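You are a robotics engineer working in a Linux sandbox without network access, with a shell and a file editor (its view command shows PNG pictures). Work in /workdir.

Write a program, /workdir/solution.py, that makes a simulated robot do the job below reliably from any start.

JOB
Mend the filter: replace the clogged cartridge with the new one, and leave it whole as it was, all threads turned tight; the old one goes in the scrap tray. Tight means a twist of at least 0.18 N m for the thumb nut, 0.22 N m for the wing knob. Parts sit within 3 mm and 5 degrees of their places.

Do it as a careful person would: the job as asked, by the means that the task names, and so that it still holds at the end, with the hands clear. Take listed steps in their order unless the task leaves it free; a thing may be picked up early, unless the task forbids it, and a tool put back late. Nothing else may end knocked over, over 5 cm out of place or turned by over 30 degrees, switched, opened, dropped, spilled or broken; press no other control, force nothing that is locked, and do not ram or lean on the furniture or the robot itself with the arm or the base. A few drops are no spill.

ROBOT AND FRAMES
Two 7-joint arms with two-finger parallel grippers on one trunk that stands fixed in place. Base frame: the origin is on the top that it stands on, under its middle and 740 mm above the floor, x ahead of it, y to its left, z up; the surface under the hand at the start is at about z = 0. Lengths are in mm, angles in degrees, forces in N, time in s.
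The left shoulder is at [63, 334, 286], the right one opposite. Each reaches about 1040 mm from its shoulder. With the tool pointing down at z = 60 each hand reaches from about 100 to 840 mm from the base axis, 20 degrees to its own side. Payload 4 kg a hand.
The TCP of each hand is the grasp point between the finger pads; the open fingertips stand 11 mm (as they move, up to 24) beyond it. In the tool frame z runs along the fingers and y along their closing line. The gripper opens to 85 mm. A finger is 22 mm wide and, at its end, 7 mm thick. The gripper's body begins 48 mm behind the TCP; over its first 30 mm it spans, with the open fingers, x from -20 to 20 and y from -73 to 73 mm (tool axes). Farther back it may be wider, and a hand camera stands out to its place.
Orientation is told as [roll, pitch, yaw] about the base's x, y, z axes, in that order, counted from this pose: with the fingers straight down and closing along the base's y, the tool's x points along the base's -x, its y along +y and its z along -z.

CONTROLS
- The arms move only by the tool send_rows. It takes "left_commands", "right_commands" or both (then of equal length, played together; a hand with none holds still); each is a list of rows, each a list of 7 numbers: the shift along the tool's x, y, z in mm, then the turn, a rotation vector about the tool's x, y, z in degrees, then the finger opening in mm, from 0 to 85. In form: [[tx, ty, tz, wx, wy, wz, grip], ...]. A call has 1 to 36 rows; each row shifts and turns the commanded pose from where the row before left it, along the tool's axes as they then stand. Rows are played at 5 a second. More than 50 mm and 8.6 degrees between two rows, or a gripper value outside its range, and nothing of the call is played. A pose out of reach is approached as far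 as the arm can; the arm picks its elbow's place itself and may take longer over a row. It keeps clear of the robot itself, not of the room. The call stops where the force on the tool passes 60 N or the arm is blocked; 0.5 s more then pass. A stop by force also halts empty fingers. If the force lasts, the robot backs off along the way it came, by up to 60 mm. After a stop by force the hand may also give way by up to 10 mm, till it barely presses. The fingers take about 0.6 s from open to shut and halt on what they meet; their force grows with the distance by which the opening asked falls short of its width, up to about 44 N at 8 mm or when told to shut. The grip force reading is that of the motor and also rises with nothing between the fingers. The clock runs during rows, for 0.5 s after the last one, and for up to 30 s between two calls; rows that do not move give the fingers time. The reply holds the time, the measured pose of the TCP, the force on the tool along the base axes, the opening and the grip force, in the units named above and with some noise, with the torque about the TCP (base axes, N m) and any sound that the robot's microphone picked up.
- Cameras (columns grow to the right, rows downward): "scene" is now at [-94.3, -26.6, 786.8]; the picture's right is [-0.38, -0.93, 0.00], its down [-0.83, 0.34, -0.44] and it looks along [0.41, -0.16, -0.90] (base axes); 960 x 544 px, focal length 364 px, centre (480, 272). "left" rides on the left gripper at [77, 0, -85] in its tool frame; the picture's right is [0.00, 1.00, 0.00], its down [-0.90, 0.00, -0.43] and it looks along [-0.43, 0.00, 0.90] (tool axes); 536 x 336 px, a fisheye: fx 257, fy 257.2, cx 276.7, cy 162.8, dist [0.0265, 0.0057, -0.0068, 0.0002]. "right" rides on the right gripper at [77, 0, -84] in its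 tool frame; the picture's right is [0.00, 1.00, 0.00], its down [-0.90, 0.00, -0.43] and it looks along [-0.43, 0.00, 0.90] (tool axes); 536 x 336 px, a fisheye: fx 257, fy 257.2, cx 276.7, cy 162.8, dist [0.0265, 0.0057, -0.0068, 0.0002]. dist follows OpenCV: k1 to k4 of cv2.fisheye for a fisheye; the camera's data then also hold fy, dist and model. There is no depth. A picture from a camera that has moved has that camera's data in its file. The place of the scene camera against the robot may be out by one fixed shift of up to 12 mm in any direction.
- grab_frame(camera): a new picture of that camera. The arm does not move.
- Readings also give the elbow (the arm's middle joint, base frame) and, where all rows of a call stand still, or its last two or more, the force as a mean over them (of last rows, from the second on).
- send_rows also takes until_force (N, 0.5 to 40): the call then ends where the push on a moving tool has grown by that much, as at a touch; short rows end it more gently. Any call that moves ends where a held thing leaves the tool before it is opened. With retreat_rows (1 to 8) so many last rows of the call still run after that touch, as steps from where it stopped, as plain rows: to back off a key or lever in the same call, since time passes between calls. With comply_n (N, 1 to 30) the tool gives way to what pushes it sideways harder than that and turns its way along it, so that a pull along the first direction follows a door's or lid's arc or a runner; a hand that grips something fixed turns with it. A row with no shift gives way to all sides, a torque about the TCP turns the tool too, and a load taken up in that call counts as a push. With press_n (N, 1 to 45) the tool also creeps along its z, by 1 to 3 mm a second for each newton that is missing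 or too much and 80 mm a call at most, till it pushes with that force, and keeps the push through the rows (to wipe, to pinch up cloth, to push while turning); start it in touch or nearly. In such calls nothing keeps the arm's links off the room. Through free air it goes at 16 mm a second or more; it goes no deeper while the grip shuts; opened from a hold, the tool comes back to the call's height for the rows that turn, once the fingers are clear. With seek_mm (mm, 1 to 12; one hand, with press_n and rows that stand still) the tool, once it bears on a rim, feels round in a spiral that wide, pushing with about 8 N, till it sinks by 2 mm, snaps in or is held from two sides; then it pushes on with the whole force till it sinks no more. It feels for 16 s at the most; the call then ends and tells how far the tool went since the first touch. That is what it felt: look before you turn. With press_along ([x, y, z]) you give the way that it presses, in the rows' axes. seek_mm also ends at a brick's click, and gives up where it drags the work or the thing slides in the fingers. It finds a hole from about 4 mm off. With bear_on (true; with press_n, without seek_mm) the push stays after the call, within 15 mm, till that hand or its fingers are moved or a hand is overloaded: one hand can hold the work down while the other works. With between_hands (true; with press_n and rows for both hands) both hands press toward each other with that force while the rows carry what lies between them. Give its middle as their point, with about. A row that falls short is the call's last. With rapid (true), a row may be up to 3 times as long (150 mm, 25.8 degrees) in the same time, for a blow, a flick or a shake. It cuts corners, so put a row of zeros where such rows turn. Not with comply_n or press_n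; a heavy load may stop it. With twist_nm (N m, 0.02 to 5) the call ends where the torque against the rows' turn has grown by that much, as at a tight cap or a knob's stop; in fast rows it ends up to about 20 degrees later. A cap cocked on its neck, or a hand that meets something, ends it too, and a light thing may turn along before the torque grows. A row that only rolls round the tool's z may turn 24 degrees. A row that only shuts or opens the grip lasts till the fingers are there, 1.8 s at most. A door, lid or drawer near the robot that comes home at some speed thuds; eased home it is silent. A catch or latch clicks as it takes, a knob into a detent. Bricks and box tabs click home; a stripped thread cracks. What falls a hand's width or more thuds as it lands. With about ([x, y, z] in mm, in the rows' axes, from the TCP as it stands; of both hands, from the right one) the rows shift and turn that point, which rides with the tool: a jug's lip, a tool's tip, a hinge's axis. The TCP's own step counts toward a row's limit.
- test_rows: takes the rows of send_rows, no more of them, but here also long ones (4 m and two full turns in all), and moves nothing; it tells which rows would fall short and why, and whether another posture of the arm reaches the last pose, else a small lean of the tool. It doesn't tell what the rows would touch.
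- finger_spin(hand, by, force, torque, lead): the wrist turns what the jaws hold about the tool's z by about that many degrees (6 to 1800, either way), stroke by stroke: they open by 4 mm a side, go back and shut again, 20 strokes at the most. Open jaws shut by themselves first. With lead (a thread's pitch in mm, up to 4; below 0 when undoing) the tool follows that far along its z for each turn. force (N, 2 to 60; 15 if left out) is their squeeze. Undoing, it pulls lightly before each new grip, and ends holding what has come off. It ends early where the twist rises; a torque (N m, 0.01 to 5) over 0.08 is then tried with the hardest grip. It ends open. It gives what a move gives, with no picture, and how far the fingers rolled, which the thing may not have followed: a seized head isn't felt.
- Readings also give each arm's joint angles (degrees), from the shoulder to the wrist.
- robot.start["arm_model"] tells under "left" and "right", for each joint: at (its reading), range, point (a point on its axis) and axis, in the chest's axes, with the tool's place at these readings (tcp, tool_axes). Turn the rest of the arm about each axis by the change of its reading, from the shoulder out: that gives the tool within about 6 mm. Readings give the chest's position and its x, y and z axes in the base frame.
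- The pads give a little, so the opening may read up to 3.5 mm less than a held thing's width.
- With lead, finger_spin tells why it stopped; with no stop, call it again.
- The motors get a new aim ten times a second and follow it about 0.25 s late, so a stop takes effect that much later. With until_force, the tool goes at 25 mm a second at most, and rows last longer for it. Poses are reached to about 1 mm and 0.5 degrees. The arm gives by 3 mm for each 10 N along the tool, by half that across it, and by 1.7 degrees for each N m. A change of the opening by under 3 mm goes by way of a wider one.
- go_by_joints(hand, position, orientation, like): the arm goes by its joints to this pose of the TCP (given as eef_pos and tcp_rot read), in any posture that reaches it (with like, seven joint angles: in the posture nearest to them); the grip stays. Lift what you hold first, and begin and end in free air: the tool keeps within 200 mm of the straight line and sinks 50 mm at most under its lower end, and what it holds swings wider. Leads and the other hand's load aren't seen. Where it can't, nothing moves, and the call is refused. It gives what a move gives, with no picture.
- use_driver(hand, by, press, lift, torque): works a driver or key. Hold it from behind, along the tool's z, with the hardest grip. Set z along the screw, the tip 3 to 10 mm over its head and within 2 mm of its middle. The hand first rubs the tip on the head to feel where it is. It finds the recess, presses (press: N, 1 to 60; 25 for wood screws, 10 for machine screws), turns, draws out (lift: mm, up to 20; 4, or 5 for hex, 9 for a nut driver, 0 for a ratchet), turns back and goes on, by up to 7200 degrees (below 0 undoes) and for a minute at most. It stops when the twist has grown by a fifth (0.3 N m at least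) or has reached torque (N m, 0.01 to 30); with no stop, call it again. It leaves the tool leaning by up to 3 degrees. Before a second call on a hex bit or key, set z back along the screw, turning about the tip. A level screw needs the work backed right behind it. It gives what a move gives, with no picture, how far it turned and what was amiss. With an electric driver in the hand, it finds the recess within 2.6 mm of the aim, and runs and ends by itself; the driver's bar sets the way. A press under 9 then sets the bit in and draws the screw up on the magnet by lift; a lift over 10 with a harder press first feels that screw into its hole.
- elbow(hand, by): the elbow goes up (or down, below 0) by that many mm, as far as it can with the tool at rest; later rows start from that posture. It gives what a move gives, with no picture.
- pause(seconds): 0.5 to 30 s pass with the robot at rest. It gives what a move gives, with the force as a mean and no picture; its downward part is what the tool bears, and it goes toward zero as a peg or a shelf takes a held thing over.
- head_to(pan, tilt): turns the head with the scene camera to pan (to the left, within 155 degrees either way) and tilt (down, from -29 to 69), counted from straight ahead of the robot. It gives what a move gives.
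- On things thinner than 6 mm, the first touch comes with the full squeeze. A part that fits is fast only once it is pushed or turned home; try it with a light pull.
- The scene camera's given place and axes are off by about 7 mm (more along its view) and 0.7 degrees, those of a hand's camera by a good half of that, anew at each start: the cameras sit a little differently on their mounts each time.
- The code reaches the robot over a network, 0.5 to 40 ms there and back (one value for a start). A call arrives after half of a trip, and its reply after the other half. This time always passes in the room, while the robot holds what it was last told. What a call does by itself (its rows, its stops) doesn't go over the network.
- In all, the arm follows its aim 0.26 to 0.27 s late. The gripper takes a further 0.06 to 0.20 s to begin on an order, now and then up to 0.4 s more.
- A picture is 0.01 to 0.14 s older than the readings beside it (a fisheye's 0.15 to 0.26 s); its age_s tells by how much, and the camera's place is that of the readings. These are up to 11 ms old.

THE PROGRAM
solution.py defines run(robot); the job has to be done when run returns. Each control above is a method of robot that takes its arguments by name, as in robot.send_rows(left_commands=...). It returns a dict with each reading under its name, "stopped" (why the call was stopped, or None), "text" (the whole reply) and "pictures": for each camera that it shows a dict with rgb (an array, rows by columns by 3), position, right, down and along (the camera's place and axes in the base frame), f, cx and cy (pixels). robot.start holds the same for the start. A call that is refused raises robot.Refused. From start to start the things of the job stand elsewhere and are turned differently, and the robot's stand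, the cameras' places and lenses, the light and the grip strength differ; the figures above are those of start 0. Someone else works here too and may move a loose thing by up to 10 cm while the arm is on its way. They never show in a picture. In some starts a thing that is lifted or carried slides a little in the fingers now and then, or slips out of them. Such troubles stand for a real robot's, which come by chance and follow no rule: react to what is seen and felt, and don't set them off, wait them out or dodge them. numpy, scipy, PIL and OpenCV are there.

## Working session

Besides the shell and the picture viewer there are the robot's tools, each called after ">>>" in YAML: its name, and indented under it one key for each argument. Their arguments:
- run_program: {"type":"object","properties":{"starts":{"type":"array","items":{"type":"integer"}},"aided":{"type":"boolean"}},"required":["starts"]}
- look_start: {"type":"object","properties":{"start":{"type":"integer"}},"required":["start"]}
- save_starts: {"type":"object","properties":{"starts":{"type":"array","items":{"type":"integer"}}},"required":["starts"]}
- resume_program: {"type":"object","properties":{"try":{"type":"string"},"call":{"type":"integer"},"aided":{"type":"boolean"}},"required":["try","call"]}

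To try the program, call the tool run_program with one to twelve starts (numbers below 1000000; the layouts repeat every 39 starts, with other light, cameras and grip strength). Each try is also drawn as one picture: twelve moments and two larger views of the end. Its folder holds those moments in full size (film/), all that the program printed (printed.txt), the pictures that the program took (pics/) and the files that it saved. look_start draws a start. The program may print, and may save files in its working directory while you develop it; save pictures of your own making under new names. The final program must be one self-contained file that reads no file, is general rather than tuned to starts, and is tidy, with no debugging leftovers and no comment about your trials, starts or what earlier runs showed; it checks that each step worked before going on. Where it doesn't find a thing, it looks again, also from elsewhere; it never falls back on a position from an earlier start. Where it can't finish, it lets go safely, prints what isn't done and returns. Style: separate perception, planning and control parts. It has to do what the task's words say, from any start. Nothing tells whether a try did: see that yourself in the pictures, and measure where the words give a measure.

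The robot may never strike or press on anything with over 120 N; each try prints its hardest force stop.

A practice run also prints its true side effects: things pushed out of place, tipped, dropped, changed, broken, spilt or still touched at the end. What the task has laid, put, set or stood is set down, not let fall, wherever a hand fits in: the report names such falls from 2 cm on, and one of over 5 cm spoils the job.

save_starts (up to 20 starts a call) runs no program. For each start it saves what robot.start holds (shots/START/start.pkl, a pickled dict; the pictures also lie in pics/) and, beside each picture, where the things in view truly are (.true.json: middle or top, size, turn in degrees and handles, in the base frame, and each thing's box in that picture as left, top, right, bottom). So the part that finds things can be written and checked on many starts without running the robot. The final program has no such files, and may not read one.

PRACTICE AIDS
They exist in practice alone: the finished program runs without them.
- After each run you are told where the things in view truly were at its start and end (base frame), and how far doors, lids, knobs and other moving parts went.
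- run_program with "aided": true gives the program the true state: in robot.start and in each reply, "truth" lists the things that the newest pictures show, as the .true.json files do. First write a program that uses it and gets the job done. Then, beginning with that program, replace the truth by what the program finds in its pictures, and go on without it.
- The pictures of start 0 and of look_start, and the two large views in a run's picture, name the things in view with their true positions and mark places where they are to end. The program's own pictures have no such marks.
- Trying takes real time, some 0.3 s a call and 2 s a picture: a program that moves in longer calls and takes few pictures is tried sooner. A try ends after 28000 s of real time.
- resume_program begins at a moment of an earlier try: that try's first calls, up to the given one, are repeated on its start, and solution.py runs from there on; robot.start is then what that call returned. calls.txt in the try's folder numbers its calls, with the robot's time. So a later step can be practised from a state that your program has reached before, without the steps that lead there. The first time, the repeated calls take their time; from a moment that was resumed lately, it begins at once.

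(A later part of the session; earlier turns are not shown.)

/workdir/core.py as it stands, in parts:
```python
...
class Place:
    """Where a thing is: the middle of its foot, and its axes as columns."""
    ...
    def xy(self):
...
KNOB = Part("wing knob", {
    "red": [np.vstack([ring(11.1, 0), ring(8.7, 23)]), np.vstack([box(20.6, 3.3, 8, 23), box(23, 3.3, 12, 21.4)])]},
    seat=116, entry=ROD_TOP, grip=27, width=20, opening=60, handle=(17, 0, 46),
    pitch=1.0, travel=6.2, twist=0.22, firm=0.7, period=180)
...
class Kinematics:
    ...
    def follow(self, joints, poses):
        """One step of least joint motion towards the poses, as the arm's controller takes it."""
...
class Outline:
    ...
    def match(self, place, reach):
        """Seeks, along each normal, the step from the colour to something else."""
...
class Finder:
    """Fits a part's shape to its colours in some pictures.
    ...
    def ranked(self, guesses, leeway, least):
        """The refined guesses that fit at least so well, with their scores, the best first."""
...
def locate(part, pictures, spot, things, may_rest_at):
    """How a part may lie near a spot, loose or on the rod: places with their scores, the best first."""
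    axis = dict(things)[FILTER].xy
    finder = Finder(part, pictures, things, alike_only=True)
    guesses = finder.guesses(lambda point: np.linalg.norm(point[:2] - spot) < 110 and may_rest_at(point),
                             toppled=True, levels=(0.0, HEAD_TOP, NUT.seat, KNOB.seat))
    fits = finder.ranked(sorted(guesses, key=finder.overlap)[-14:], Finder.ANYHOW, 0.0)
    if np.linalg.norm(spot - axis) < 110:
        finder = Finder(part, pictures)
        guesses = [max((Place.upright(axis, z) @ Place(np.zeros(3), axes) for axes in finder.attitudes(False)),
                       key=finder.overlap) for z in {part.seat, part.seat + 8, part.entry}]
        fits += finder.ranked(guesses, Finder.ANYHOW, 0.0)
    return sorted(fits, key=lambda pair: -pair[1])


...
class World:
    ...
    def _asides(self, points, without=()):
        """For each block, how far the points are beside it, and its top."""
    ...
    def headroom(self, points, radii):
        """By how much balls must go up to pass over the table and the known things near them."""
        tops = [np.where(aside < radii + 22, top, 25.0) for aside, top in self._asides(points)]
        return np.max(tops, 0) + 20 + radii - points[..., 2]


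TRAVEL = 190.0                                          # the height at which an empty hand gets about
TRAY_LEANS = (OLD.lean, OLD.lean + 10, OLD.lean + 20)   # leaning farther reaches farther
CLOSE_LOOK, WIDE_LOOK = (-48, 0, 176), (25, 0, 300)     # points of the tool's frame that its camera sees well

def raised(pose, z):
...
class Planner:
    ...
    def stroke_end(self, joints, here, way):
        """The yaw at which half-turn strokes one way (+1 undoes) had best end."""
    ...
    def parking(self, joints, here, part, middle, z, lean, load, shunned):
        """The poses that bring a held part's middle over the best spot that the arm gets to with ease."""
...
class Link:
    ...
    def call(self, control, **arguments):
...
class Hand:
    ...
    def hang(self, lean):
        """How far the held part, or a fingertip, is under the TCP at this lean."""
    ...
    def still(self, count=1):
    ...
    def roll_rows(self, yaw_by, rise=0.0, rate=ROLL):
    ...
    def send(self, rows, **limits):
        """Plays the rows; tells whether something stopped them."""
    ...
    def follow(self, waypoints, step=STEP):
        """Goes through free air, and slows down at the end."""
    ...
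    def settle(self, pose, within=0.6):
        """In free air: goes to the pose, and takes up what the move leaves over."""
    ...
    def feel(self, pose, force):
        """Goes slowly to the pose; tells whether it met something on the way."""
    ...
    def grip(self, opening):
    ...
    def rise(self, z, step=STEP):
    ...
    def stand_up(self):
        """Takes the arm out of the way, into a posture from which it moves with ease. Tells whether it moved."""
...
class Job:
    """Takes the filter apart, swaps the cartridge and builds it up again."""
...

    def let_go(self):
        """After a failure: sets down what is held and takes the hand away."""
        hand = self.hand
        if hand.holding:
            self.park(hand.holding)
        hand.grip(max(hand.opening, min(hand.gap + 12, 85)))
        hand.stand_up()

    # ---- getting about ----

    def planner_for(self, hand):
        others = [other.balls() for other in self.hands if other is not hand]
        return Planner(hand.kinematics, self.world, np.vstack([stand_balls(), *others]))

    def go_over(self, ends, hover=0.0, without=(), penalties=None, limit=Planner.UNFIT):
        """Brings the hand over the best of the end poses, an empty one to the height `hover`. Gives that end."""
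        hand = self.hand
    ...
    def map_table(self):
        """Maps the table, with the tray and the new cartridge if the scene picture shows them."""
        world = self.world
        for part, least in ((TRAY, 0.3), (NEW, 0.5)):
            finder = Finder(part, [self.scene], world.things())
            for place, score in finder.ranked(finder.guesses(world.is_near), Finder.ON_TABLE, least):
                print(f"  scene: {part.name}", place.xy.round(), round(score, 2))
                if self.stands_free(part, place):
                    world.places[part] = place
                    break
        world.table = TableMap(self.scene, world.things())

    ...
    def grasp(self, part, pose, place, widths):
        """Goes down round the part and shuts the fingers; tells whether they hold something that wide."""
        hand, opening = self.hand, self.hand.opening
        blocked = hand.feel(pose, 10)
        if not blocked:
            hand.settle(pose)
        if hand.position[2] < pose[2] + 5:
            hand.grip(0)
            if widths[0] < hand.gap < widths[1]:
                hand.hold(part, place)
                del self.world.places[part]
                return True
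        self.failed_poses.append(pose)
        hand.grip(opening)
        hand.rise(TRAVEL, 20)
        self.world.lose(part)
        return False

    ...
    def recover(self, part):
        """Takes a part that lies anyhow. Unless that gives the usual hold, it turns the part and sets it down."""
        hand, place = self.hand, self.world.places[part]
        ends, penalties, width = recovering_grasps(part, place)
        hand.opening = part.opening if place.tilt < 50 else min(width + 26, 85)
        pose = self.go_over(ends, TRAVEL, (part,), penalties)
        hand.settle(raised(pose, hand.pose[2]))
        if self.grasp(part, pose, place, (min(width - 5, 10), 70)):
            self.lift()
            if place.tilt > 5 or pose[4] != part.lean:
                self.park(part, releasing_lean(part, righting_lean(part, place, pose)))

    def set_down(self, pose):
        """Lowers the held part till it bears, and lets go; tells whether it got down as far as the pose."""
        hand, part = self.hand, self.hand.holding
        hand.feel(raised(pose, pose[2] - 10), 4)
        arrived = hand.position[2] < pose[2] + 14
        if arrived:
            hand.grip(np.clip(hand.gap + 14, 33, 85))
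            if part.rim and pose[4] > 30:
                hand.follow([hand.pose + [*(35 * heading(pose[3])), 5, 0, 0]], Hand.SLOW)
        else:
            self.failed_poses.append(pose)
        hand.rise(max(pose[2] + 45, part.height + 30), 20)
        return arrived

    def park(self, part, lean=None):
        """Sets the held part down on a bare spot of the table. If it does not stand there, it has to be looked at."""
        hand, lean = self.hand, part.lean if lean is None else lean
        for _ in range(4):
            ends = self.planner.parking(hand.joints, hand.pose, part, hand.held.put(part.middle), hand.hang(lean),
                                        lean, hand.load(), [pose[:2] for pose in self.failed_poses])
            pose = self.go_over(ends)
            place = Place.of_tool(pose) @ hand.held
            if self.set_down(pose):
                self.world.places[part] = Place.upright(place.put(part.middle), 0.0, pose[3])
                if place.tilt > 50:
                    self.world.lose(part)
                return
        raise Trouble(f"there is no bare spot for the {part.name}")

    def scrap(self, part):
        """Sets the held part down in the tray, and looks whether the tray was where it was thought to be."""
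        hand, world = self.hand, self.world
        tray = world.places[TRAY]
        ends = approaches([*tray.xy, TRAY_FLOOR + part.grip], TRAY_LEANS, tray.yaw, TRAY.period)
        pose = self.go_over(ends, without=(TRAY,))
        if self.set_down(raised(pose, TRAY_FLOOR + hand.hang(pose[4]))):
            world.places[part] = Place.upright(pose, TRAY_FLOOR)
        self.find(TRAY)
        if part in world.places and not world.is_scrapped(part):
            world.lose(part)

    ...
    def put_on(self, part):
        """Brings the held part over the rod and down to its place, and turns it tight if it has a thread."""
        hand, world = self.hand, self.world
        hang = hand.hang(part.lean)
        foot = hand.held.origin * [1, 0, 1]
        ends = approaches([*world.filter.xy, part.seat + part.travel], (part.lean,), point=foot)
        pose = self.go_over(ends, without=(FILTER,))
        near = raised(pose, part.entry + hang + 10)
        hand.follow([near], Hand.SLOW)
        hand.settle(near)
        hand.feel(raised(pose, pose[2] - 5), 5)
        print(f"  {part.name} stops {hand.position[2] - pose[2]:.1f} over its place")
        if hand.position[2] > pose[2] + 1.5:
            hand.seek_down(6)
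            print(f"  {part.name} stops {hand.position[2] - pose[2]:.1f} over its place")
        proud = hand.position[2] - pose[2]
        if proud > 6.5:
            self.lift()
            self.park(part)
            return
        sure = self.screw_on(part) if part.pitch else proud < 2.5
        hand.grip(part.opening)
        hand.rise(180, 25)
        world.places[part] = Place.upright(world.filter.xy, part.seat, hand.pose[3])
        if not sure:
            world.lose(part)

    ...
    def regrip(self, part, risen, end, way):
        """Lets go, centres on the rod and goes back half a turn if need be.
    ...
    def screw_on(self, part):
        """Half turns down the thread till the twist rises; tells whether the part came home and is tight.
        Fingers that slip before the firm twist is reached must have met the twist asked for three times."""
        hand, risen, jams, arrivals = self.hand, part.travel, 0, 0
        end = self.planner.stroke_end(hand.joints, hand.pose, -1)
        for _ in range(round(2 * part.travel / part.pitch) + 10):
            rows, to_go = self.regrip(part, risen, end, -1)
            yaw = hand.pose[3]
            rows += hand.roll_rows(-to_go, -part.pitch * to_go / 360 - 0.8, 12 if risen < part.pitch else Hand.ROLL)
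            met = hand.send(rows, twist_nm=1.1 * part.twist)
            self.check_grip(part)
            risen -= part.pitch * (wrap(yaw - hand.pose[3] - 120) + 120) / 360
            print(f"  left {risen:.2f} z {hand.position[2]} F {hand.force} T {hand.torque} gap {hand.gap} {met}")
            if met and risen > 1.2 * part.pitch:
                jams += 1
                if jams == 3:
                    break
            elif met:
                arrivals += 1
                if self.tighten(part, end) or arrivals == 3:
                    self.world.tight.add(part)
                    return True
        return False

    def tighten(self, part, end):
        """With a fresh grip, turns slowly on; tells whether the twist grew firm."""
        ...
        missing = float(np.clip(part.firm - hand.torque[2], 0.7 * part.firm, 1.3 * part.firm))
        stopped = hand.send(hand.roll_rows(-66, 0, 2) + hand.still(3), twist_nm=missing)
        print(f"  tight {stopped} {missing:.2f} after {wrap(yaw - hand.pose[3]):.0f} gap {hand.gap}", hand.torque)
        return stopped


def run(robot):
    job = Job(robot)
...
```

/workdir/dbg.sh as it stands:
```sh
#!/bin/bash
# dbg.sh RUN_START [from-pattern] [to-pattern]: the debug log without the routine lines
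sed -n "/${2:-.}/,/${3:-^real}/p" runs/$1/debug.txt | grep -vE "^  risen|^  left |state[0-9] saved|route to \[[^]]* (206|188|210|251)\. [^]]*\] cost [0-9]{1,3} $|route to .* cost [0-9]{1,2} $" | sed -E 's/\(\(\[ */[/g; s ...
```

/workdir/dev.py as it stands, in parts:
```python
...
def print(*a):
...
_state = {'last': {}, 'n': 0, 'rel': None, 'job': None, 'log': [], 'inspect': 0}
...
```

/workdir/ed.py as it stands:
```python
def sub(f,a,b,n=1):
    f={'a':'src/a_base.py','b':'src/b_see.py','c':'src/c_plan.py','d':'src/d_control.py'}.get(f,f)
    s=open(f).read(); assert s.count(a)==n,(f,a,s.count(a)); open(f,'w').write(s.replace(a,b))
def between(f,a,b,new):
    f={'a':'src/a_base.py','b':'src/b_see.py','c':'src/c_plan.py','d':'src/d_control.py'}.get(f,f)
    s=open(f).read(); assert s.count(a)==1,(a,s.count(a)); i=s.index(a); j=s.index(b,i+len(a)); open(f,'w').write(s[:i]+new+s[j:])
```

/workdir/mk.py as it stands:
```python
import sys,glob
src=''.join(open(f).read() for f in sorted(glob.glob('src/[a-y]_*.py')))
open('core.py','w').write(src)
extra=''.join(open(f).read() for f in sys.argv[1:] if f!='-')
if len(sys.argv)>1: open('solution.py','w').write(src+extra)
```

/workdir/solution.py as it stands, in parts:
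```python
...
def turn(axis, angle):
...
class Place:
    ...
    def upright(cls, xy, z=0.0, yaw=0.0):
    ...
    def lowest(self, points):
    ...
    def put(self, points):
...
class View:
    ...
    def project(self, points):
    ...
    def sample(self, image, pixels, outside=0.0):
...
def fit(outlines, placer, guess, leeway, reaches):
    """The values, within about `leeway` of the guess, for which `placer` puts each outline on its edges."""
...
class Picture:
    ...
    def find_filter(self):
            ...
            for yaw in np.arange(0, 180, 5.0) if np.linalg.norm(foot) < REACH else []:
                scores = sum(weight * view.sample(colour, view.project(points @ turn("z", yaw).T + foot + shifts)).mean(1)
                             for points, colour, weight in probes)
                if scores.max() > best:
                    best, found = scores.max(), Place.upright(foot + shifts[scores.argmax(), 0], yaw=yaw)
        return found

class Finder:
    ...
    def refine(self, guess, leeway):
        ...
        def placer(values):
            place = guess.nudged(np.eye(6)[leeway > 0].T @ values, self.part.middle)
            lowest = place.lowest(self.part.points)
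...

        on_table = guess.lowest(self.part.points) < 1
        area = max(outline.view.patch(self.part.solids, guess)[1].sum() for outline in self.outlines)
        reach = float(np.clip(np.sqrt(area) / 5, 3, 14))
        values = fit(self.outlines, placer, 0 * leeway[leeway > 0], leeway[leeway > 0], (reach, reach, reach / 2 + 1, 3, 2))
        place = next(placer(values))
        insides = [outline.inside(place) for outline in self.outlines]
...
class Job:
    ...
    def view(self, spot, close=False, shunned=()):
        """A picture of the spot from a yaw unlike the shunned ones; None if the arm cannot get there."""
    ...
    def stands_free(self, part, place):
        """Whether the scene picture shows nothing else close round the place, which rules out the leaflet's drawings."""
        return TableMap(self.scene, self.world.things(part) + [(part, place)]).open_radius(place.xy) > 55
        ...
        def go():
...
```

```bash
cd /workdir; python3 - <<'E'
from ed import *
sub('c','''        """By how much balls must go up to pass over the table and the known things near them."""
        tops = [np.where(aside < radii + 22, top, 25.0) for aside, top in self._asides(points)]
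        return np.max(tops, 0) + 20 + radii - points[..., 2]
''','''        """By how much balls must go up to pass over the table and the known things near them,
        even if the load has slid down in the fingers."""
        tops = [np.where(aside < radii + 25, top, 10.0) for aside, top in self._asides(points)]
        return np.max(tops, 0) + SLIDE + 14 + radii - points[..., 2]
''')
sub('c','''TRAVEL = 190.0                                          # the height at which an empty hand gets about
''','''TRAVEL = 190.0                                          # the height at which an empty hand gets about
SLIDE = 22.0                                            # by which a part may slide down and still be held
''')
sub('d','''    def set_down(self, pose):
        """Lowers the held part till it bears, and lets go; tells whether it got down as far as the pose."""
''','''    def set_down(self, pose, slack):
        """Lowers the held part till it bears, and lets go if that is within `slack` of the pose. Tells whether."""
''')
sub('d','arrived = hand.position[2] < pose[2] + 14','arrived = hand.position[2] < pose[2] + slack')
sub('d','''        else:
            self.failed_poses.append(pose)
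        hand.rise(max(pose[2] + 45, part.height + 30), 20)
''','''        else:
            self.failed_poses.append(pose)
        hand.rise(max(hand.position[2] + 45, part.height + 30), 20)
''')
sub('d','''        for _ in range(4):
            ends = self.planner.parking(''','''        for slack in (14, SLIDE + 4, 2 * SLIDE, 3 * SLIDE):
            ends = self.planner.parking(''')
sub('d','if self.set_down(pose):','if self.set_down(pose, slack):')
sub('d','hand.hang(pose[4]))):','hand.hang(pose[4])), SLIDE + 4):')
sub('d','near = raised(pose, part.entry + hang + 10)','near = raised(pose, part.entry + hang + SLIDE)')
E
cat > brk3.py <<'E'

# test after the job: the knob's breakaway torque
_steps3 = Job.steps
def _knob_test(job):
    hand, part = job.hand, KNOB
    pose = np.r_[job.world.filter.xy, part.seat + part.grip, hand.pose[3], 0]
    hand.follow([pose], 15); hand.settle(pose)
    end = job.planner.stroke_end(hand.joints, hand.pose, 1)
    hand.send(hand.still(6)); zero = hand.torque[2]
    hand.send(job.regrip(part, 0.0, end, 1)[0] + hand.still(3)); out = []
    for _ in range(22):
        r = job.link.call('send_rows', **{hand.side + '_commands': hand.roll_rows(3, 0, 3) + hand.still(4)})
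        out.append(round(-100 * float(hand.torque[2] - zero)))
    hand.aim = hand.place
    print('! break', out)
    hand.grip(part.opening); hand.rise(180)
Job.steps = lambda self: _steps3(self)[:-1] + [('test', lambda: _knob_test(self))]
E
cat > slide.py <<'E'

# test: the program believes that a lifted part hangs higher than it does, as after a slide
_lift = Job.lift
def _slid_lift(self):
    _lift(self)
    hand = self.hand
    if _state['rng'].random() < 0.4:
        by = float(_state['rng'].uniform(8, 20))
        print(f'! slide {hand.holding.name} {by:.0f}')
        hand.held = Place(hand.held.origin + by * hand.place.axes[2], hand.held.axes)
        _state['slid'] = by
Job.lift = _slid_lift
E
python3 mk.py dev.py brk3.py slide.py
```

```text
(no output)
```

>>> run_program:
  starts: [104,26,46,48,53,55]
  aided: true

```text
start 104: the program ran to its end; ended at 789 s after 328 calls; force stops 0; side effects: none; picture: runs/043_start104/film.png
truly, at the start (base frame, mm): new cartridge middle [259.0, 99.0, 20.0], turned -23.0 degrees; filter bowl middle [115.0, 150.0, 72.0], turned -90.0 degrees; thumb nut middle [115.0, 150.0, 84.0], turned -90.0 degrees; wing knob middle [115.0, 150.0, 128.0], turned -90.0 degrees; clogged cartridge middle [115.0, 150.0, 55.0], turned -90.0 degrees; scrap tray top [170.0, -170.0, 4.0], turned -90.0 degrees; leaflet middle [470.0, 168.0, 133.0], turned -80.0 degrees; scrap tray middle [170.0, -170.0, 20.0], turned -90.0 degrees
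truly, at the end (base frame, mm): new cartridge middle [115.0, 150.0, 55.0], turned -74.0 degrees; filter bowl middle [115.0, 149.0, 72.0], turned -66.0 degrees; thumb nut middle [115.0, 150.0, 84.0], turned -98.0 degrees; wing knob middle [115.0, 150.0, 128.0], turned -126.0 degrees; clogged cartridge middle [169.0, -170.0, 24.0], turned -44.0 degrees; scrap tray top [170.0, -170.0, 4.0], turned -90.0 degrees; leaflet middle [470.0, 168.0, 133.0], turned -80.0 degrees; scrap tray middle [170.0, -170.0, 20.0], turned -90.0 degrees
! break [-6, 21, 34, 21, 17, 12, 19, 19, 18, 11, 19, -2, -2, 5, 3, -2, -4, 9, 38, 39, 42, 23]
real time 924 calls 328 clock 789.3 slips 0 seeks 2

start 26: the program ran to its end; ended at 811 s after 319 calls; force stops 0; side effects: none; picture: runs/043_start26/film.png
truly, at the start (base frame, mm): new cartridge middle [259.0, 99.0, 20.0], turned -23.0 degrees; filter bowl middle [115.0, 150.0, 72.0], turned -90.0 degrees; thumb nut middle [115.0, 150.0, 84.0], turned -90.0 degrees; wing knob middle [115.0, 150.0, 128.0], turned -90.0 degrees; clogged cartridge middle [115.0, 150.0, 55.0], turned -90.0 degrees; scrap tray top [170.0, -170.0, 4.0], turned -90.0 degrees; leaflet middle [470.0, 168.0, 133.0], turned -80.0 degrees; scrap tray middle [170.0, -170.0, 20.0], turned -90.0 degrees
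truly, at the end (base frame, mm): new cartridge middle [114.0, 150.0, 55.0], turned -68.0 degrees; filter bowl middle [115.0, 151.0, 72.0], turned -98.0 degrees; thumb nut middle [115.0, 150.0, 84.0], turned 22.0 degrees; wing knob middle [115.0, 150.0, 128.0], turned -140.0 degrees; clogged cartridge middle [170.0, -170.0, 24.0], turned -45.0 degrees; scrap tray top [170.0, -170.0, 4.0], turned -90.0 degrees; leaflet middle [470.0, 168.0, 133.0], turned -80.0 degrees; scrap tray middle [170.0, -170.0, 20.0], turned -90.0 degrees
! slide clogged cartridge 16
! break [-12, 1, 16, 19, 8, 9, 17, -3, 10, 2, -3, 6, -4, -18, -11, -17, 1, 11, 44, 46, 33, 34]
real time 955 calls 319 clock 811.4 slips 0 seeks 0

start 46: the program ran to its end; ended at 760 s after 322 calls; force stops 0; side effects: none; picture: runs/043_start46/film.png
truly, at the start (base frame, mm): new cartridge middle [58.0, 94.0, 20.0], turned -90.0 degrees; filter bowl middle [215.0, 100.0, 72.0], turned -90.0 degrees; thumb nut middle [215.0, 100.0, 84.0], turned -90.0 degrees; wing knob middle [215.0, 100.0, 128.0], turned -90.0 degrees; clogged cartridge middle [215.0, 100.0, 55.0], turned -90.0 degrees; scrap tray top [270.0, -220.0, 4.0], turned -90.0 degrees; leaflet middle [533.0, 171.0, 133.0], turned -96.0 degrees; scrap tray middle [270.0, -220.0, 20.0], turned -90.0 degrees
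truly, at the end (base frame, mm): new cartridge middle [215.0, 100.0, 55.0], turned 172.0 degrees; filter bowl middle [216.0, 101.0, 72.0], turned -90.0 degrees; thumb nut middle [215.0, 100.0, 84.0], turned -88.0 degrees; wing knob middle [215.0, 100.0, 128.0], turned -133.0 degrees; clogged cartridge middle [270.0, -220.0, 24.0], turned -46.0 degrees; scrap tray top [270.0, -220.0, 4.0], turned -90.0 degrees; leaflet middle [533.0, 171.0, 133.0], turned -96.0 degrees; scrap tray middle [270.0, -220.0, 20.0], turned -90.0 degrees
! slide bowl 9
! slide clogged cartridge 13
! break [4, 17, 42, 38, 32, 33, 8, 6, 13, 10, 9, 5, -7, -3, -24, -3, 2, 43, 0, 45, 16, 30]
real time 854 calls 322 clock 759.5 slips 0 seeks 0

start 48: the program ran to its end; ended at 769 s after 318 calls; force stops 0; side effects: none; picture: runs/043_start48/film.png
truly, at the start (base frame, mm): new cartridge middle [309.0, -149.0, 20.0], turned -89.0 degrees; filter bowl middle [185.0, -200.0, 72.0], turned 90.0 degrees; thumb nut middle [185.0, -200.0, 84.0], turned 90.0 degrees; wing knob middle [185.0, -200.0, 128.0], turned 90.0 degrees; clogged cartridge middle [185.0, -200.0, 55.0], turned 90.0 degrees; scrap tray top [130.0, 120.0, 4.0], turned 90.0 degrees
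truly, at the end (base frame, mm): new cartridge middle [185.0, -201.0, 55.0], turned -96.0 degrees; filter bowl middle [185.0, -201.0, 72.0], turned 75.0 degrees; thumb nut middle [185.0, -200.0, 84.0], turned 82.0 degrees; wing knob middle [185.0, -200.0, 128.0], turned 48.0 degrees; clogged cartridge middle [131.0, 121.0, 24.0], turned 45.0 degrees; scrap tray top [130.0, 120.0, 4.0], turned 90.0 degrees; scrap tray middle [130.0, 120.0, 20.0], turned 90.0 degrees; leaflet middle [-195.0, -135.0, 133.0], turned 99.0 degrees
! slide thumb nut 15
! slide clogged cartridge 16
! break [-17, -2, 21, 24, 18, 17, 8, 6, 21, 1, 17, 5, -16, -10, -2, -17, 4, 13, 27, 60, 44, 72]
real time 909 calls 318 clock 769.1 slips 0 seeks 1

start 53: the program ran to its end; ended at 735 s after 315 calls; force stops 0; side effects: none; picture: runs/043_start53/film.png
truly, at the start (base frame, mm): new cartridge middle [240.0, -137.0, 20.0], turned -27.0 degrees; filter bowl middle [265.0, 50.0, 72.0], turned -90.0 degrees; thumb nut middle [265.0, 50.0, 84.0], turned -90.0 degrees; wing knob middle [265.0, 50.0, 128.0], turned -90.0 degrees; clogged cartridge middle [265.0, 50.0, 55.0], turned -90.0 degrees; scrap tray top [320.0, -270.0, 4.0], turned -90.0 degrees; leaflet middle [698.0, 54.0, 133.0], turned -94.0 degrees; scrap tray middle [320.0, -270.0, 20.0], turned -90.0 degrees
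truly, at the end (base frame, mm): new cartridge middle [264.0, 49.0, 55.0], turned -41.0 degrees; filter bowl middle [265.0, 50.0, 72.0], turned -138.0 degrees; thumb nut middle [265.0, 50.0, 84.0], turned -113.0 degrees; wing knob middle [265.0, 50.0, 128.0], turned -100.0 degrees; clogged cartridge middle [321.0, -269.0, 24.0], turned -45.0 degrees; scrap tray top [320.0, -270.0, 4.0], turned -90.0 degrees; scrap tray middle [320.0, -270.0, 20.0], turned -90.0 degrees; leaflet middle [698.0, 54.0, 133.0], turned -94.0 degrees
! slide wing knob 9
! slide bowl 15
! slide thumb nut 9
! break [-11, 2, 12, 18, 32, 12, 18, 18, 15, 13, 9, -7, -5, 3, -19, -14, 4, 8, 54, 34, 57, 27]
real time 882 calls 315 clock 735.4 slips 0 seeks 1

start 55: the program ran to its end; ended at 760 s after 325 calls; force stops 0; side effects: none; picture: runs/043_start55/film.png
truly, at the start (base frame, mm): new cartridge middle [338.0, 36.0, 20.0], turned 179.0 degrees; filter bowl middle [215.0, 100.0, 72.0], turned -90.0 degrees; thumb nut middle [215.0, 100.0, 84.0], turned -90.0 degrees; wing knob middle [215.0, 100.0, 128.0], turned -90.0 degrees; clogged cartridge middle [215.0, 100.0, 55.0], turned -90.0 degrees; scrap tray top [270.0, -220.0, 4.0], turned -90.0 degrees; scrap tray middle [270.0, -220.0, 20.0], turned -90.0 degrees; leaflet middle [560.0, 77.0, 133.0], turned -93.0 degrees
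truly, at the end (base frame, mm): new cartridge middle [215.0, 99.0, 55.0], turned -142.0 degrees; filter bowl middle [216.0, 99.0, 72.0], turned -61.0 degrees; thumb nut middle [215.0, 100.0, 84.0], turned -172.0 degrees; wing knob middle [215.0, 100.0, 128.0], turned -108.0 degrees; clogged cartridge middle [273.0, -220.0, 24.0], turned -150.0 degrees; scrap tray top [270.0, -220.0, 4.0], turned -90.0 degrees; leaflet middle [560.0, 77.0, 133.0], turned -93.0 degrees; scrap tray middle [270.0, -220.0, 20.0], turned -90.0 degrees
! slide bowl 10
! slide thumb nut 16
! slide clogged cartridge 12
! break [22, 39, 29, 17, 18, 31, -1, 20, 9, 9, 12, -6, 12, -6, -2, -11, 15, 10, 34, 53, 34, 2]
real time 843 calls 325 clock 759.9 slips 0 seeks 2
```

```bash
cd /workdir; cat > slide.py <<'E'

# test: the program believes that a lifted part hangs higher than it does, as after a slide
_pick = Job.pick_up
def _slid_pick(self, part):
    _pick(self, part)
    hand = self.hand
    if hand.holding and _state['rng'].random() < 0.6:
        by = float(_state['rng'].uniform(3, 18))
        print(f'! slide {hand.holding.name} {by:.0f}')
        hand.held = Place(hand.held.origin + by * hand.place.axes[2], hand.held.axes)
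Job.pick_up = _slid_pick
E
python3 mk.py dev.py slide.py
```

```text
(no output)
```

>>> run_program:
  starts: [54,56,57,58,59,60]
  aided: true

```text
start 54: the program ran to its end; ended at 1048 s after 430 calls; force stops 0; side effects: none; picture: runs/044_start54/film.png
truly, at the start (base frame, mm): new cartridge middle [202.0, -28.0, 20.0], turned -132.0 degrees; filter bowl middle [115.0, 150.0, 72.0], turned -90.0 degrees; thumb nut middle [115.0, 150.0, 84.0], turned -90.0 degrees; wing knob middle [115.0, 150.0, 128.0], turned -90.0 degrees; clogged cartridge middle [115.0, 150.0, 55.0], turned -90.0 degrees; scrap tray top [170.0, -170.0, 4.0], turned -90.0 degrees; leaflet middle [424.0, 239.0, 133.0], turned -87.0 degrees; scrap tray middle [170.0, -170.0, 20.0], turned -90.0 degrees
truly, at the end (base frame, mm): new cartridge middle [115.0, 149.0, 55.0], turned -135.0 degrees; filter bowl middle [114.0, 150.0, 72.0], turned -142.0 degrees; thumb nut middle [115.0, 150.0, 84.0], turned -54.0 degrees; wing knob middle [115.0, 150.0, 128.0], turned 14.0 degrees; clogged cartridge middle [169.0, -169.0, 24.0], turned -135.0 degrees; scrap tray top [170.0, -170.0, 4.0], turned -90.0 degrees
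! slide new cartridge 7
! slide thumb nut 17
! slide thumb nut 8
! slide thumb nut 8
! slide bowl 7
real time 1313 calls 430 clock 1047.6 slips 0 seeks 3

start 56: the program ran to its end; ended at 861 s after 351 calls; force stops 0; side effects: none; picture: runs/044_start56/film.png
truly, at the start (base frame, mm): new cartridge middle [110.0, 2.0, 20.0], turned 128.0 degrees; filter bowl middle [265.0, 50.0, 72.0], turned -90.0 degrees; thumb nut middle [265.0, 50.0, 84.0], turned -90.0 degrees; wing knob middle [265.0, 50.0, 128.0], turned -90.0 degrees; clogged cartridge middle [265.0, 50.0, 55.0], turned -90.0 degrees; scrap tray top [320.0, -270.0, 4.0], turned -90.0 degrees; scrap tray middle [320.0, -270.0, 20.0], turned -90.0 degrees; leaflet middle [618.0, 91.0, 133.0], turned -103.0 degrees
truly, at the end (base frame, mm): new cartridge middle [264.0, 50.0, 55.0], turned 171.0 degrees; filter bowl middle [265.0, 50.0, 72.0], turned -82.0 degrees; thumb nut middle [265.0, 50.0, 84.0], turned -103.0 degrees; wing knob middle [265.0, 50.0, 128.0], turned -130.0 degrees; clogged cartridge middle [321.0, -269.0, 24.0], turned 120.0 degrees; scrap tray top [320.0, -270.0, 4.0], turned -90.0 degrees
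! slide bowl 7
! slide wing knob 4
real time 1014 calls 351 clock 861.4 slips 2 seeks 2

start 57: the program ran to its end; ended at 1015 s after 403 calls; force stops 0; side effects: none; picture: runs/044_start57/film.png
truly, at the start (base frame, mm): new cartridge middle [696.0, 39.0, 20.0], turned 172.0 degrees; filter bowl middle [600.0, -85.0, 72.0], turned 0.0 degrees; thumb nut middle [600.0, -85.0, 84.0], turned 0.0 degrees; wing knob middle [600.0, -85.0, 128.0], turned 0.0 degrees; clogged cartridge middle [600.0, -85.0, 55.0], turned 0.0 degrees; scrap tray top [920.0, -30.0, 4.0], turned 0.0 degrees; leaflet middle [610.0, 235.0, 133.0], turned -14.0 degrees
truly, at the end (base frame, mm): new cartridge middle [600.0, -86.0, 55.0], turned 75.0 degrees; filter bowl middle [600.0, -86.0, 72.0], turned 7.0 degrees; thumb nut middle [600.0, -85.0, 84.0], turned -37.0 degrees; wing knob middle [600.0, -85.0, 128.0], turned -13.0 degrees; clogged cartridge middle [922.0, -30.0, 24.0], turned 29.0 degrees; scrap tray top [920.0, -30.0, 4.0], turned 0.0 degrees
! slide new cartridge 18
! slide new cartridge 4
! slide bowl 9
! slide bowl 4
! slide wing knob 17
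real time 1264 calls 403 clock 1015.2 slips 0 seeks 1

start 58: the program ran to its end; ended at 1172 s after 522 calls; force stops 0; side effects: none; picture: runs/044_start58/film.png
truly, at the start (base frame, mm): new cartridge middle [210.0, -118.0, 20.0], turned 80.0 degrees; filter bowl middle [265.0, 50.0, 72.0], turned -90.0 degrees; thumb nut middle [265.0, 50.0, 84.0], turned -90.0 degrees; wing knob middle [265.0, 50.0, 128.0], turned -90.0 degrees; clogged cartridge middle [265.0, 50.0, 55.0], turned -90.0 degrees; scrap tray top [320.0, -270.0, 4.0], turned -90.0 degrees; leaflet middle [625.0, -83.0, 133.0], turned -88.0 degrees; scrap tray middle [320.0, -270.0, 20.0], turned -90.0 degrees
truly, at the end (base frame, mm): new cartridge middle [265.0, 50.0, 55.0], turned 115.0 degrees; filter bowl middle [266.0, 49.0, 72.0], turned -127.0 degrees; thumb nut middle [265.0, 50.0, 84.0], turned -117.0 degrees; wing knob middle [265.0, 50.0, 128.0], turned -90.0 degrees; clogged cartridge middle [319.0, -270.0, 24.0], turned 121.0 degrees; scrap tray top [320.0, -270.0, 4.0], turned -90.0 degrees
! slide new cartridge 8
! slide new cartridge 11
! slide new cartridge 14
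! slide new cartridge 14
! slide bowl 10
! slide bowl 17
! slide bowl 12
! slide wing knob 7
real time 1434 calls 522 clock 1172.1 slips 0 seeks 5

start 59: the program ran to its end; ended at 829 s after 325 calls; force stops 0; side effects: none; picture: runs/044_start59/film.png
truly, at the start (base frame, mm): new cartridge middle [19.0, -198.0, 20.0], turned 41.0 degrees; filter bowl middle [215.0, -50.0, 72.0], turned -90.0 degrees; thumb nut middle [215.0, -50.0, 84.0], turned -90.0 degrees; wing knob middle [215.0, -50.0, 128.0], turned -90.0 degrees; clogged cartridge middle [215.0, -50.0, 55.0], turned -90.0 degrees; scrap tray top [270.0, -370.0, 4.0], turned -90.0 degrees; leaflet middle [605.0, 49.0, 133.0], turned -84.0 degrees; scrap tray middle [270.0, -370.0, 20.0], turned -90.0 degrees
truly, at the end (base frame, mm): new cartridge middle [215.0, -49.0, 55.0], turned 59.0 degrees; filter bowl middle [216.0, -49.0, 72.0], turned -112.0 degrees; thumb nut middle [215.0, -50.0, 84.0], turned -130.0 degrees; wing knob middle [215.0, -50.0, 128.0], turned -114.0 degrees; clogged cartridge middle [271.0, -370.0, 24.0], turned -45.0 degrees; scrap tray top [270.0, -370.0, 4.0], turned -90.0 degrees
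! slide thumb nut 4
! slide bowl 13
! slide wing knob 6
real time 1016 calls 325 clock 829.3 slips 0 seeks 1

start 60: the program ran to its end; ended at 1406 s after 591 calls; force stops 0; side effects: none; picture: runs/044_start60/film.png
truly, at the start (base frame, mm): new cartridge middle [634.0, 53.0, 20.0], turned -37.0 degrees; filter bowl middle [600.0, -85.0, 72.0], turned 0.0 degrees; thumb nut middle [600.0, -85.0, 84.0], turned 0.0 degrees; wing knob middle [600.0, -85.0, 128.0], turned 0.0 degrees; clogged cartridge middle [600.0, -85.0, 55.0], turned 0.0 degrees; scrap tray top [863.0, -62.0, 4.0], turned 103.0 degrees; leaflet middle [643.0, 299.0, 133.0], turned -13.0 degrees
truly, at the end (base frame, mm): new cartridge middle [415.0, -231.0, 28.0], turned -121.0 degrees; filter bowl middle [600.0, -86.0, 72.0], turned 7.0 degrees; thumb nut middle [600.0, -85.0, 85.0], turned -94.0 degrees; wing knob middle [600.0, -85.0, 128.0], turned -14.0 degrees; clogged cartridge middle [864.0, -63.0, 24.0], turned 43.0 degrees; scrap tray top [863.0, -62.0, 4.0], turned 103.0 degrees
! slide new cartridge 15
! slide thumb nut 18
! slide thumb nut 6
! slide bowl 15
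! slide bowl 5
! slide wing knob 14
! slide wing knob 15
! slide wing knob 5
real time 1641 calls 591 clock 1405.8 slips 1 seeks 3
```

```bash
cd /workdir; ./dbg.sh 044_start60 "fit the new" "fit the bowl" | head -70
```

```text
fit the new cartridge (371 s)
 hand: new cartridge [[632.7, 53.1], 0.96), [632.7, 53.1], 0.95)]
 hand: new cartridge [[632.8, 52.9], 0.98), [632.8, 52.9], 0.98)]
! slide new cartridge 15
 route to [ 599. -85. 47. -210. 35.] cost 86
 [call 164 t=391.0] in hand new cartridge: off [-10. -1.4 15.6] tilt 1 tcp z 78.2 gap 55.6
 new cartridge stops 18.1 over its place
 new cartridge stops 17.8 over its place
 route to [ 541. 75. 23. -195. 35.] cost 31
 hand: new cartridge [[539.9, 74.9], 0.96), [539.9, 74.9], 0.95)]
 hand: new cartridge [[540.3, 74.9], 0.97), [540.3, 74.9], 0.97)]
 route to [ 598. -85. 62. -210. 35.] cost 46
 [call 194 t=453.8] in hand new cartridge: off [ 0.5 -0.2 -0. ] tilt 0 tcp z 73.4 gap 55.4
 new cartridge stops 0.1 over its place
turn the thumb nut tight (466 s)
 hand: thumb nut [[437.6, -26.4], 0.92), [437.7, -26.4], 0.91)]
 hand: thumb nut [[437.9, -26.5], 0.94), [438. , -26.5], 0.93)]
! slide thumb nut 18
 route to [ 599. -85. 94. -165. 0.] cost 3
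 [call 214 t=483.7] in hand thumb nut: off [ 1.1 -0. 17.8] tilt 0 tcp z 69.6 gap 23.6
 thumb nut stops 17.6 over its place
 thumb nut stops 16.2 over its place
 the thumb nut is caught
 inspect: thumb nut [[599., -85., 77.], 179, 0.86), [599., -85., 77.], 179, 0.86)
 route to [ 604. -89. 95. -216. -30.] cost 171 
 [call 243 t=559.3] MOVED new cartridge: [599.0, -86.0, 55.0] -> [599.0, -86.0, 84.0] tilt 0 yaw -52.0 [603.4 -90.2 124.2]
 [call 243 t=559.3] in hand thumb nut: off [-3.1 -2.3 -7.8] tilt 0 tcp z 124.2 gap 54.4
 route to [ 542. 45. 33. -120. 25.] cost 21
 [call 244 t=562.9] MOVED new cartridge: [599.0, -86.0, 84.0] -> [597.0, -85.0, 157.0] tilt 0 yaw -52.0 [602.6 -88.5 197.4]
 [call 245 send_rows] stopped=None heard=thud []
 [call 245 t=567.5] MOVED new cartridge: [597.0, -85.0, 157.0] -> [557.0, 70.0, 65.0] tilt 56 yaw 35.0 [541.8 44.6 93.2]
 [call 245 t=567.5] in hand thumb nut: off [ -57.1 -231.8 46.2] tilt 180 tcp z 93.2 gap 54.4
 [call 246 t=569.9] MOVED new cartridge: [557.0, 70.0, 65.0] -> [556.0, 71.0, 34.0] tilt 56 yaw 34.0 [541.6 45.9 61.9]
 [call 246 t=569.9] in hand thumb nut: off [ -44.8 -230.9 17. ] tilt 180 tcp z 61.9 gap 54.4
 [call 247 t=571.5] MOVED new cartridge: [556.0, 71.0, 34.0] -> [557.0, 70.0, 79.0] tilt 57 yaw 34.0 [542.3 44.1 107. ]
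 [call 247 t=571.5] in hand thumb nut: off [ -62.3 -231.7 61.7] tilt 180 tcp z 107.0 gap 54.4
 route to [ 428. -25. 33. -195. 25.] cost 44
 [call 248 t=576.1] MOVED new cartridge: [557.0, 70.0, 79.0] -> [458.0, -33.0, 50.0] tilt 56 yaw -41.0 [429.3 -26.2 77.9]
 [call 248 t=576.1] in hand thumb nut: off [-157.5 -138.3 -15.2] tilt 180 tcp z 77.9 gap 54.4
 [call 250 t=578.8] MOVED new cartridge: [456.0, -33.0, 51.0] -> [456.0, -33.0, 34.0] tilt 57 yaw -41.0 [428. -25. 61.7]
 [call 250 t=578.8] in hand thumb nut: off [-149.9 -136.7 -31. ] tilt 180 tcp z 61.7 gap 54.4
 [call 251 t=580.3] MOVED new cartridge: [456.0, -33.0, 34.0] -> [456.0, -33.0, 79.0] tilt 56 yaw -41.0 [427.9 -24.9 106.9]
 [call 251 t=580.3] in hand thumb nut: off [-168.9 -136.8 10. ] tilt 180 tcp z 106.9 gap 54.4
 route to [ 431. -136. 33. -225. 25.] cost 48
 [call 252 t=583.8] MOVED new cartridge: [456.0, -33.0, 79.0] -> [451.0, -157.0, 50.0] tilt 56 yaw -70.0 [ 430.4 -135.7 78.2]
 [call 252 t=583.8] in hand thumb nut: off [-274.8 -126.5 -70.7] tilt 180 tcp z 78.2 gap 54.4
 [call 253 t=585.6] MOVED new cartridge: [451.0, -157.0, 50.0] -> [450.0, -157.0, 34.0] tilt 57 yaw -71.0 [ 429.7 -136. 61.7]
 [call 253 t=585.6] in hand thumb nut: off [-267.5 -127.1 -85.5] tilt 180 tcp z 61.7 gap 54.4
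 [call 254 t=586.6] MOVED new cartridge: [450.0, -157.0, 34.0] -> [436.0, -143.0, 28.0] tilt 90 yaw -135.0 [ 429.6 -136. 61.6]
 inspect: thumb nut []
 glance: thumb nut [[333., 154.], 0.89), [330., 142.], 0.87), [327., 133.], 0.83), [329., 136.], 0.79)]
 inspect: thumb nut [[331., 143., 10.], 177, 0.67), [333., 136., 24.], 42, 0.55)
 [call 290 t=667.8] in hand thumb nut: off [ 0.8 -1.1 0.4] tilt 180 tcp z 58.4 gap 45.1
 route to [ 439. -156. 32. -90. 28.] cost 50
 [call 292 t=674.3] MOVED new cartridge: [436.0, -143.0, 28.0] -> [441.0, -187.0, 27.0] tilt 90 yaw -132.0 [ 436.5 -157.3 79.5]
 [call 295 t=679.3] MOVED thumb nut: [438.0, -144.0, 16.0] -> [438.0, -144.0, 15.0] tilt 125 yaw 14.0 [ 438.5 -157.5 30.7]
 inspect: thumb nut [[438., -143., 17.], 124, 0.69), [438., -143., 17.], 124, 0.68)
 route to [ 438. -142. 31. -88. -40.] cost 177 
 route to [ 431. 61. 19. -240. 65.] cost 203
 [call 319 send_rows] stopped=stopped in row 18 (right hand): the held thing left the tool;  heard=None []
 [call 319 t=735.5] in hand thumb nut: off [ 42.6 -28. 67.3] tilt 180 tcp z 83.8 gap 0.1
 the thumb nut slipped from the fingers
 inspect: thumb nut [[490., 9., 10.], 178, 0.77), [490., 9., 10.], 177, 0.77)
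 [call 338 t=784.2] in hand thumb nut: off [ 1.7 -0.8 0.4] tilt 180 tcp z 60.6 gap 47.9
 route to [ 450. -134. 31. -315. 39.] cost 101
 inspect: thumb nut [[440., -143., 17.], 125, 0.84), [440., -143., 17.], 125, 0.83)
 route to [ 440. -143. 32. -307. -30.] cost 251 
 [call 362 t=841.5] MOVED new cartridge: [441.0, -198.0, 27.0] -> [432.0, -204.0, 28.0] tilt 90 yaw -121.0 [ 439.9 -142.5 32.4]
 route to [ 460. -231. 19. 105. 65.] cost 229
 [call 365 t=852.3] MOVED new cartridge: [432.0, -204.0, 28.0] -> [420.0, -223.0, 28.0] tilt 90 yaw -121.0 [ 460.5 -230.7 73.3]
```

```bash
cd /workdir; python3 t22.py all 044_start60 | cut -c1-170; python3 - <<'E'
from ed import *
sub('b','''    """How a part may lie near a spot, loose or on the rod: places with their scores, the best first."""
''','''    """How a part may lie near a spot, loose or on the rod: places with their scores, the best first.
    From above a part looks much the same upside down, but it does not get onto the rod that way."""
''')
sub('b','''    fits = finder.ranked(sorted(guesses, key=finder.overlap)[-14:], Finder.ANYHOW, 0.0)
    if np''','''    fits = finder.ranked(sorted(guesses, key=finder.overlap)[-14:], Finder.ANYHOW, 0.0)
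    fits = [(place, score) for place, score in fits if not place.is_upturned or np.linalg.norm(place.xy - axis) > 12]
    if np''')
sub('d','(min(width - 5, 10), 70))','(min(width - 5, 10), 2 * part.radius + 2.5))')
E
python3 mk.py;  python3 t22.py all 044 | cut -c1-170
```

```text
044_start60 233 thumb 3 true [600.0, -85.0, 92.0] t0 off 2 | 15mm t179 s0.87 ; 15mm t179 s0.86 ; 1mm t2 s0.83 9.2s
044_start60 266 thumb 3 true [331.0, 143.0, 10.0] t180 off 306 |  0.3s
044_start60 280 thumb 3 true [331.0, 143.0, 10.0] t180 off 11 | 0mm t177 s0.67 ; 15mm t42 s0.55 ; 15mm t41 s0.54 3.8s
044_start60 308 thumb 3 true [438.0, -144.0, 15.0] t125 off 1 | 2mm t124 s0.70 ; 2mm t124 s0.68 ; 2mm t127 s0.53 1.8s
044_start60 331 thumb 3 true [491.0, 10.0, 10.0] t180 off 63 | 1mm t177 s0.77 ; 1mm t177 s0.76 ; 1mm t178 s0.76 4.0s
044_start60 352 thumb 3 true [441.0, -143.0, 15.0] t125 off 2 | 2mm t125 s0.84 ; 2mm t125 s0.83 ; 16mm t54 s0.62 1.8s
044_start60 487 bowl 3 true [600.0, -86.0, 72.0] t0 off 1 | 2mm t1 s0.67 ; 1mm t1 s0.66 ; 1mm t1 s0.65 12.0s
044_start54 195 new c 3 true [346.0, -311.0, 20.0] t0 off 74 | 1mm t1 s0.95 ; 171mm t126 s0.22 ; 181mm t55 s0.21 5.5s
044_start54 377 bowl 3 true [114.0, 150.0, 72.0] t0 off 1 | 1mm t0 s0.68 ; 1mm t0 s0.67 ; 12mm t97 s0.24 13.7s
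044_start56 81 bowl 3 true [265.0, 50.0, 72.0] t0 off 1 | 1mm t0 s0.68 ; 1mm t0 s0.66 ; 1mm t0 s0.65 12.7s
044_start56 146 thumb 3 true [320.0, -107.0, 10.0] t0 off 4 | 2mm t3 s0.90 ; 2mm t3 s0.89 1.7s
044_start56 207 thumb 3 true [267.0, -75.0, 10.0] t0 off 61 | 2mm t3 s0.91 ; 2mm t3 s0.90 1.8s
044_start57 198 new c 3 true [600.0, -86.0, 55.0] t0 off 1 | 1mm t0 s0.90 ; 1mm t0 s0.89 ; 59mm t77 s0.11 4.9s
044_start57 214 thumb 3 true [359.0, -61.0, 10.0] t0 off 85 | 1mm t1 s0.88 ; 9mm t179 s0.32 ; 9mm t180 s0.29 2.0s
044_start57 323 bowl 3 true [600.0, -86.0, 72.0] t0 off 1 | 1mm t1 s0.69 ; 1mm t1 s0.68 ; 5mm t88 s0.23 11.3s
044_start58 283 new c 3 true [134.0, -56.0, 20.0] t0 off 91 | 1mm t1 s0.94 ; 17mm t53 s0.41 2.0s
044_start60 233 thumb 3 true [600.0, -85.0, 92.0] t0 off 2 | 1mm t2 s0.83 ; 1mm t2 s0.82 ; 1mm t2 s0.81 9.1s
044_start60 266 thumb 3 true [331.0, 143.0, 10.0] t180 off 306 |  0.4s
044_start60 280 thumb 3 true [331.0, 143.0, 10.0] t180 off 11 | 0mm t177 s0.67 ; 15mm t42 s0.55 ; 15mm t41 s0.54 4.0s
044_start60 308 thumb 3 true [438.0, -144.0, 15.0] t125 off 1 | 2mm t124 s0.70 ; 2mm t124 s0.68 ; 2mm t127 s0.53 1.8s
044_start60 331 thumb 3 true [491.0, 10.0, 10.0] t180 off 63 | 1mm t177 s0.77 ; 1mm t177 s0.76 ; 1mm t178 s0.76 3.9s
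044_start60 352 thumb 3 true [441.0, -143.0, 15.0] t125 off 2 | 2mm t125 s0.84 ; 2mm t125 s0.83 ; 16mm t54 s0.62 1.6s
044_start60 487 bowl 3 true [600.0, -86.0, 72.0] t0 off 1 | 2mm t1 s0.67 ; 1mm t1 s0.66 ; 1mm t1 s0.65 12.2s
```

```bash
cd /workdir; python3 - <<'E'
from ed import *
import re
between('d','    def let_go(self):','    # ---- getting about','''    def let_go(self):
        """After a failure: sets down what is held, on a bare spot or else where it is, and takes the hand away."""
        hand = self.hand
        if hand.holding:
            with contextlib.suppress(Trouble):
                self.park(hand.holding)
        if hand.holding:
            hand.feel(raised(hand.pose, 0.0), 4)
        hand.grip(max(hand.opening, min(hand.gap + 12, 85)))
        hand.stand_up()

''')
s=open('src/d_control.py').read()
out=[]
for l in s.split('\n'):
    if re.match(r'\s+print\(f"  (route|scene|filter|hand|find|glance|inspect|\{part.name\} stops|risen|left|tight)',l): l+='  #D'
    out.append(l)
s='\n'.join(out)
s=s.replace('''        yaw = hand.pose[3]
        missing''','''        yaw = hand.pose[3]  #D
        missing''')
s=s.replace('for place, score in finder.ranked(','for place, _ in finder.ranked(').replace('place.xy.round(), round(score, 2))  #D','place.xy.round(), round(_, 2))  #D').replace('place.xy.round(1), round(score, 2))  #D','place.xy.round(1), round(_, 2))  #D')
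s=s.replace('''        stopped = hand.send(hand.roll_rows(-66, 0, 2) + hand.still(3), twist_nm=missing)
''','''        stopped = hand.send(hand.roll_rows(-66, 0, 2) + hand.still(3), twist_nm=missing)  #D
''').replace('''        return stopped


def run''','''        return stopped  #D
        return hand.send(hand.roll_rows(-66, 0, 2) + hand.still(3), twist_nm=missing)


def run''')
open('src/d_control.py','w').write(s)
open('mk.py','w').write('''import sys,glob
src=''.join(open(f).read() for f in sorted(glob.glob('src/[a-y]_*.py')))
if sys.argv[1:]==['-']: src=''.join(l for l in src.splitlines(True) if not l.rstrip().endswith('#D'))
open('core.py','w').write(src)
extra=''.join(open(f).read() for f in sys.argv[1:] if f!='-')
if len(sys.argv)>1: open('solution.py','w').write(src+extra)
''')
E
python3 mk.py -; grep -n "print(" solution.py; awk 'length>120{print FILENAME": "FNR": "length}' solution.py; python3 -m pyflakes solution.py 2>&1 | head; wc -l solution.py
python3 - <<'E'
import ast,re
s=open('/workdir/solution.py').read(); t=ast.parse(s)
names=set()
for n in ast.walk(t):
    if isinstance(n,(ast.FunctionDef,ast.ClassDef)): names.add(n.name)
    if isinstance(n,ast.Name) and isinstance(n.ctx,ast.Store): names.add(n.id)
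    if isinstance(n,ast.Attribute) and isinstance(n.ctx,ast.Store): names.add(n.attr)
print('used once:',[n for n in names if len(re.findall(r'\b'+n+r'\b',s))<2])
for f in ast.walk(t):
    if isinstance(f,ast.FunctionDef):
        st={n.id for n in ast.walk(f) if isinstance(n,ast.Name) and isinstance(n.ctx,ast.Store)}|{a.arg for a in f.args.args}
        ld={n.id for n in ast.walk(f) if isinstance(n,ast.Name) and isinstance(n.ctx,ast.Load)}
        u=st-ld-{'_','self'}
        if u: print(f.name,u)
E
```

```text
1231:                print(f"  {loss}")
1236:                print(f"  {hindrance}")
1638:        print(f"{name} ({job.link.reading['clock']:.0f} s)")
1642:            print(f"Stopped: {trouble}. Not done: {'; '.join(name for name, _ in steps[index:])}.")
solution.py: 581: 122
solution.py: 645: 124
solution.py: 1330: 121
python3.13: No module named pyflakes
1646 solution.py
used once: ['__getitem__', '__post_init__', '__matmul__', 'run']
```

```bash
cd /workdir; python3 - <<'E'
from ed import *
sub('b','''                scores = sum(weight * view.sample(colour, view.project(points @ turn("z", yaw).T + foot + shifts)).mean(1)
                             for points, colour, weight in probes)
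''','''                place = Place.upright(foot, yaw=yaw)
                scores = sum(weight * view.sample(colour, view.project(place.put(points) + shifts)).mean(1)
                             for points, colour, weight in probes)
''')
sub('b','''        values = fit(self.outlines, placer, 0 * leeway[leeway > 0], leeway[leeway > 0], (reach, reach, reach / 2 + 1, 3, 2))
''','''        values = fit(self.outlines, placer, np.zeros(free.sum()), leeway[free], (reach, reach, reach / 2 + 1, 3, 2))
''')
sub('b','np.eye(6)[leeway > 0].T @ values','np.eye(6)[free].T @ values')
sub('b','''        on_table = guess.lowest(self.part.points) < 1
''','''        free, on_table = leeway > 0, guess.lowest(self.part.points) < 1
''')
sub('d','''"""Whether the scene picture shows nothing else close round the place, which rules out the leaflet's drawings."""''',
 '''"""Whether the scene picture shows nothing else close round the place; that rules out the leaflet's drawings."""''')
sub('d','''        """Lowers the held part till it bears, and lets go if that is within `slack` of the pose. Tells whether."""
''','''        """Lowers the held part till it bears. Tells whether that is within `slack` of the pose; if so it lets go."""
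''')
E
python3 mk.py -; awk 'length>120{print FILENAME": "FNR": "length}' solution.py; python3 t32.py 0 043_start48 044_start57; cp solution.py solution_v5.py
```

```text
043_start48 0 f5 s- n6 bare0.48 | cal 0.5 q0.92 | n1.0/0.95 n0.9/0.97 t0.1/0.94 t0.2/0.96 b0.9/0.91 b0.6/0.85 w0.7/0.74 w0.5/0.83
044_start57 0 f28 s- n4 bare0.88 | cal 0.8 q0.94 | n0.6/0.99 n0.7/1.00 n0.6/0.98 n0.4/0.99 t0.6/0.95 b0.6/0.93 b0.3/0.94 b0.4/0.93 b0.2/0.93 w1.0/0.76 w0.9/0.88 w0.8/0.80 w0.6/0.88
```

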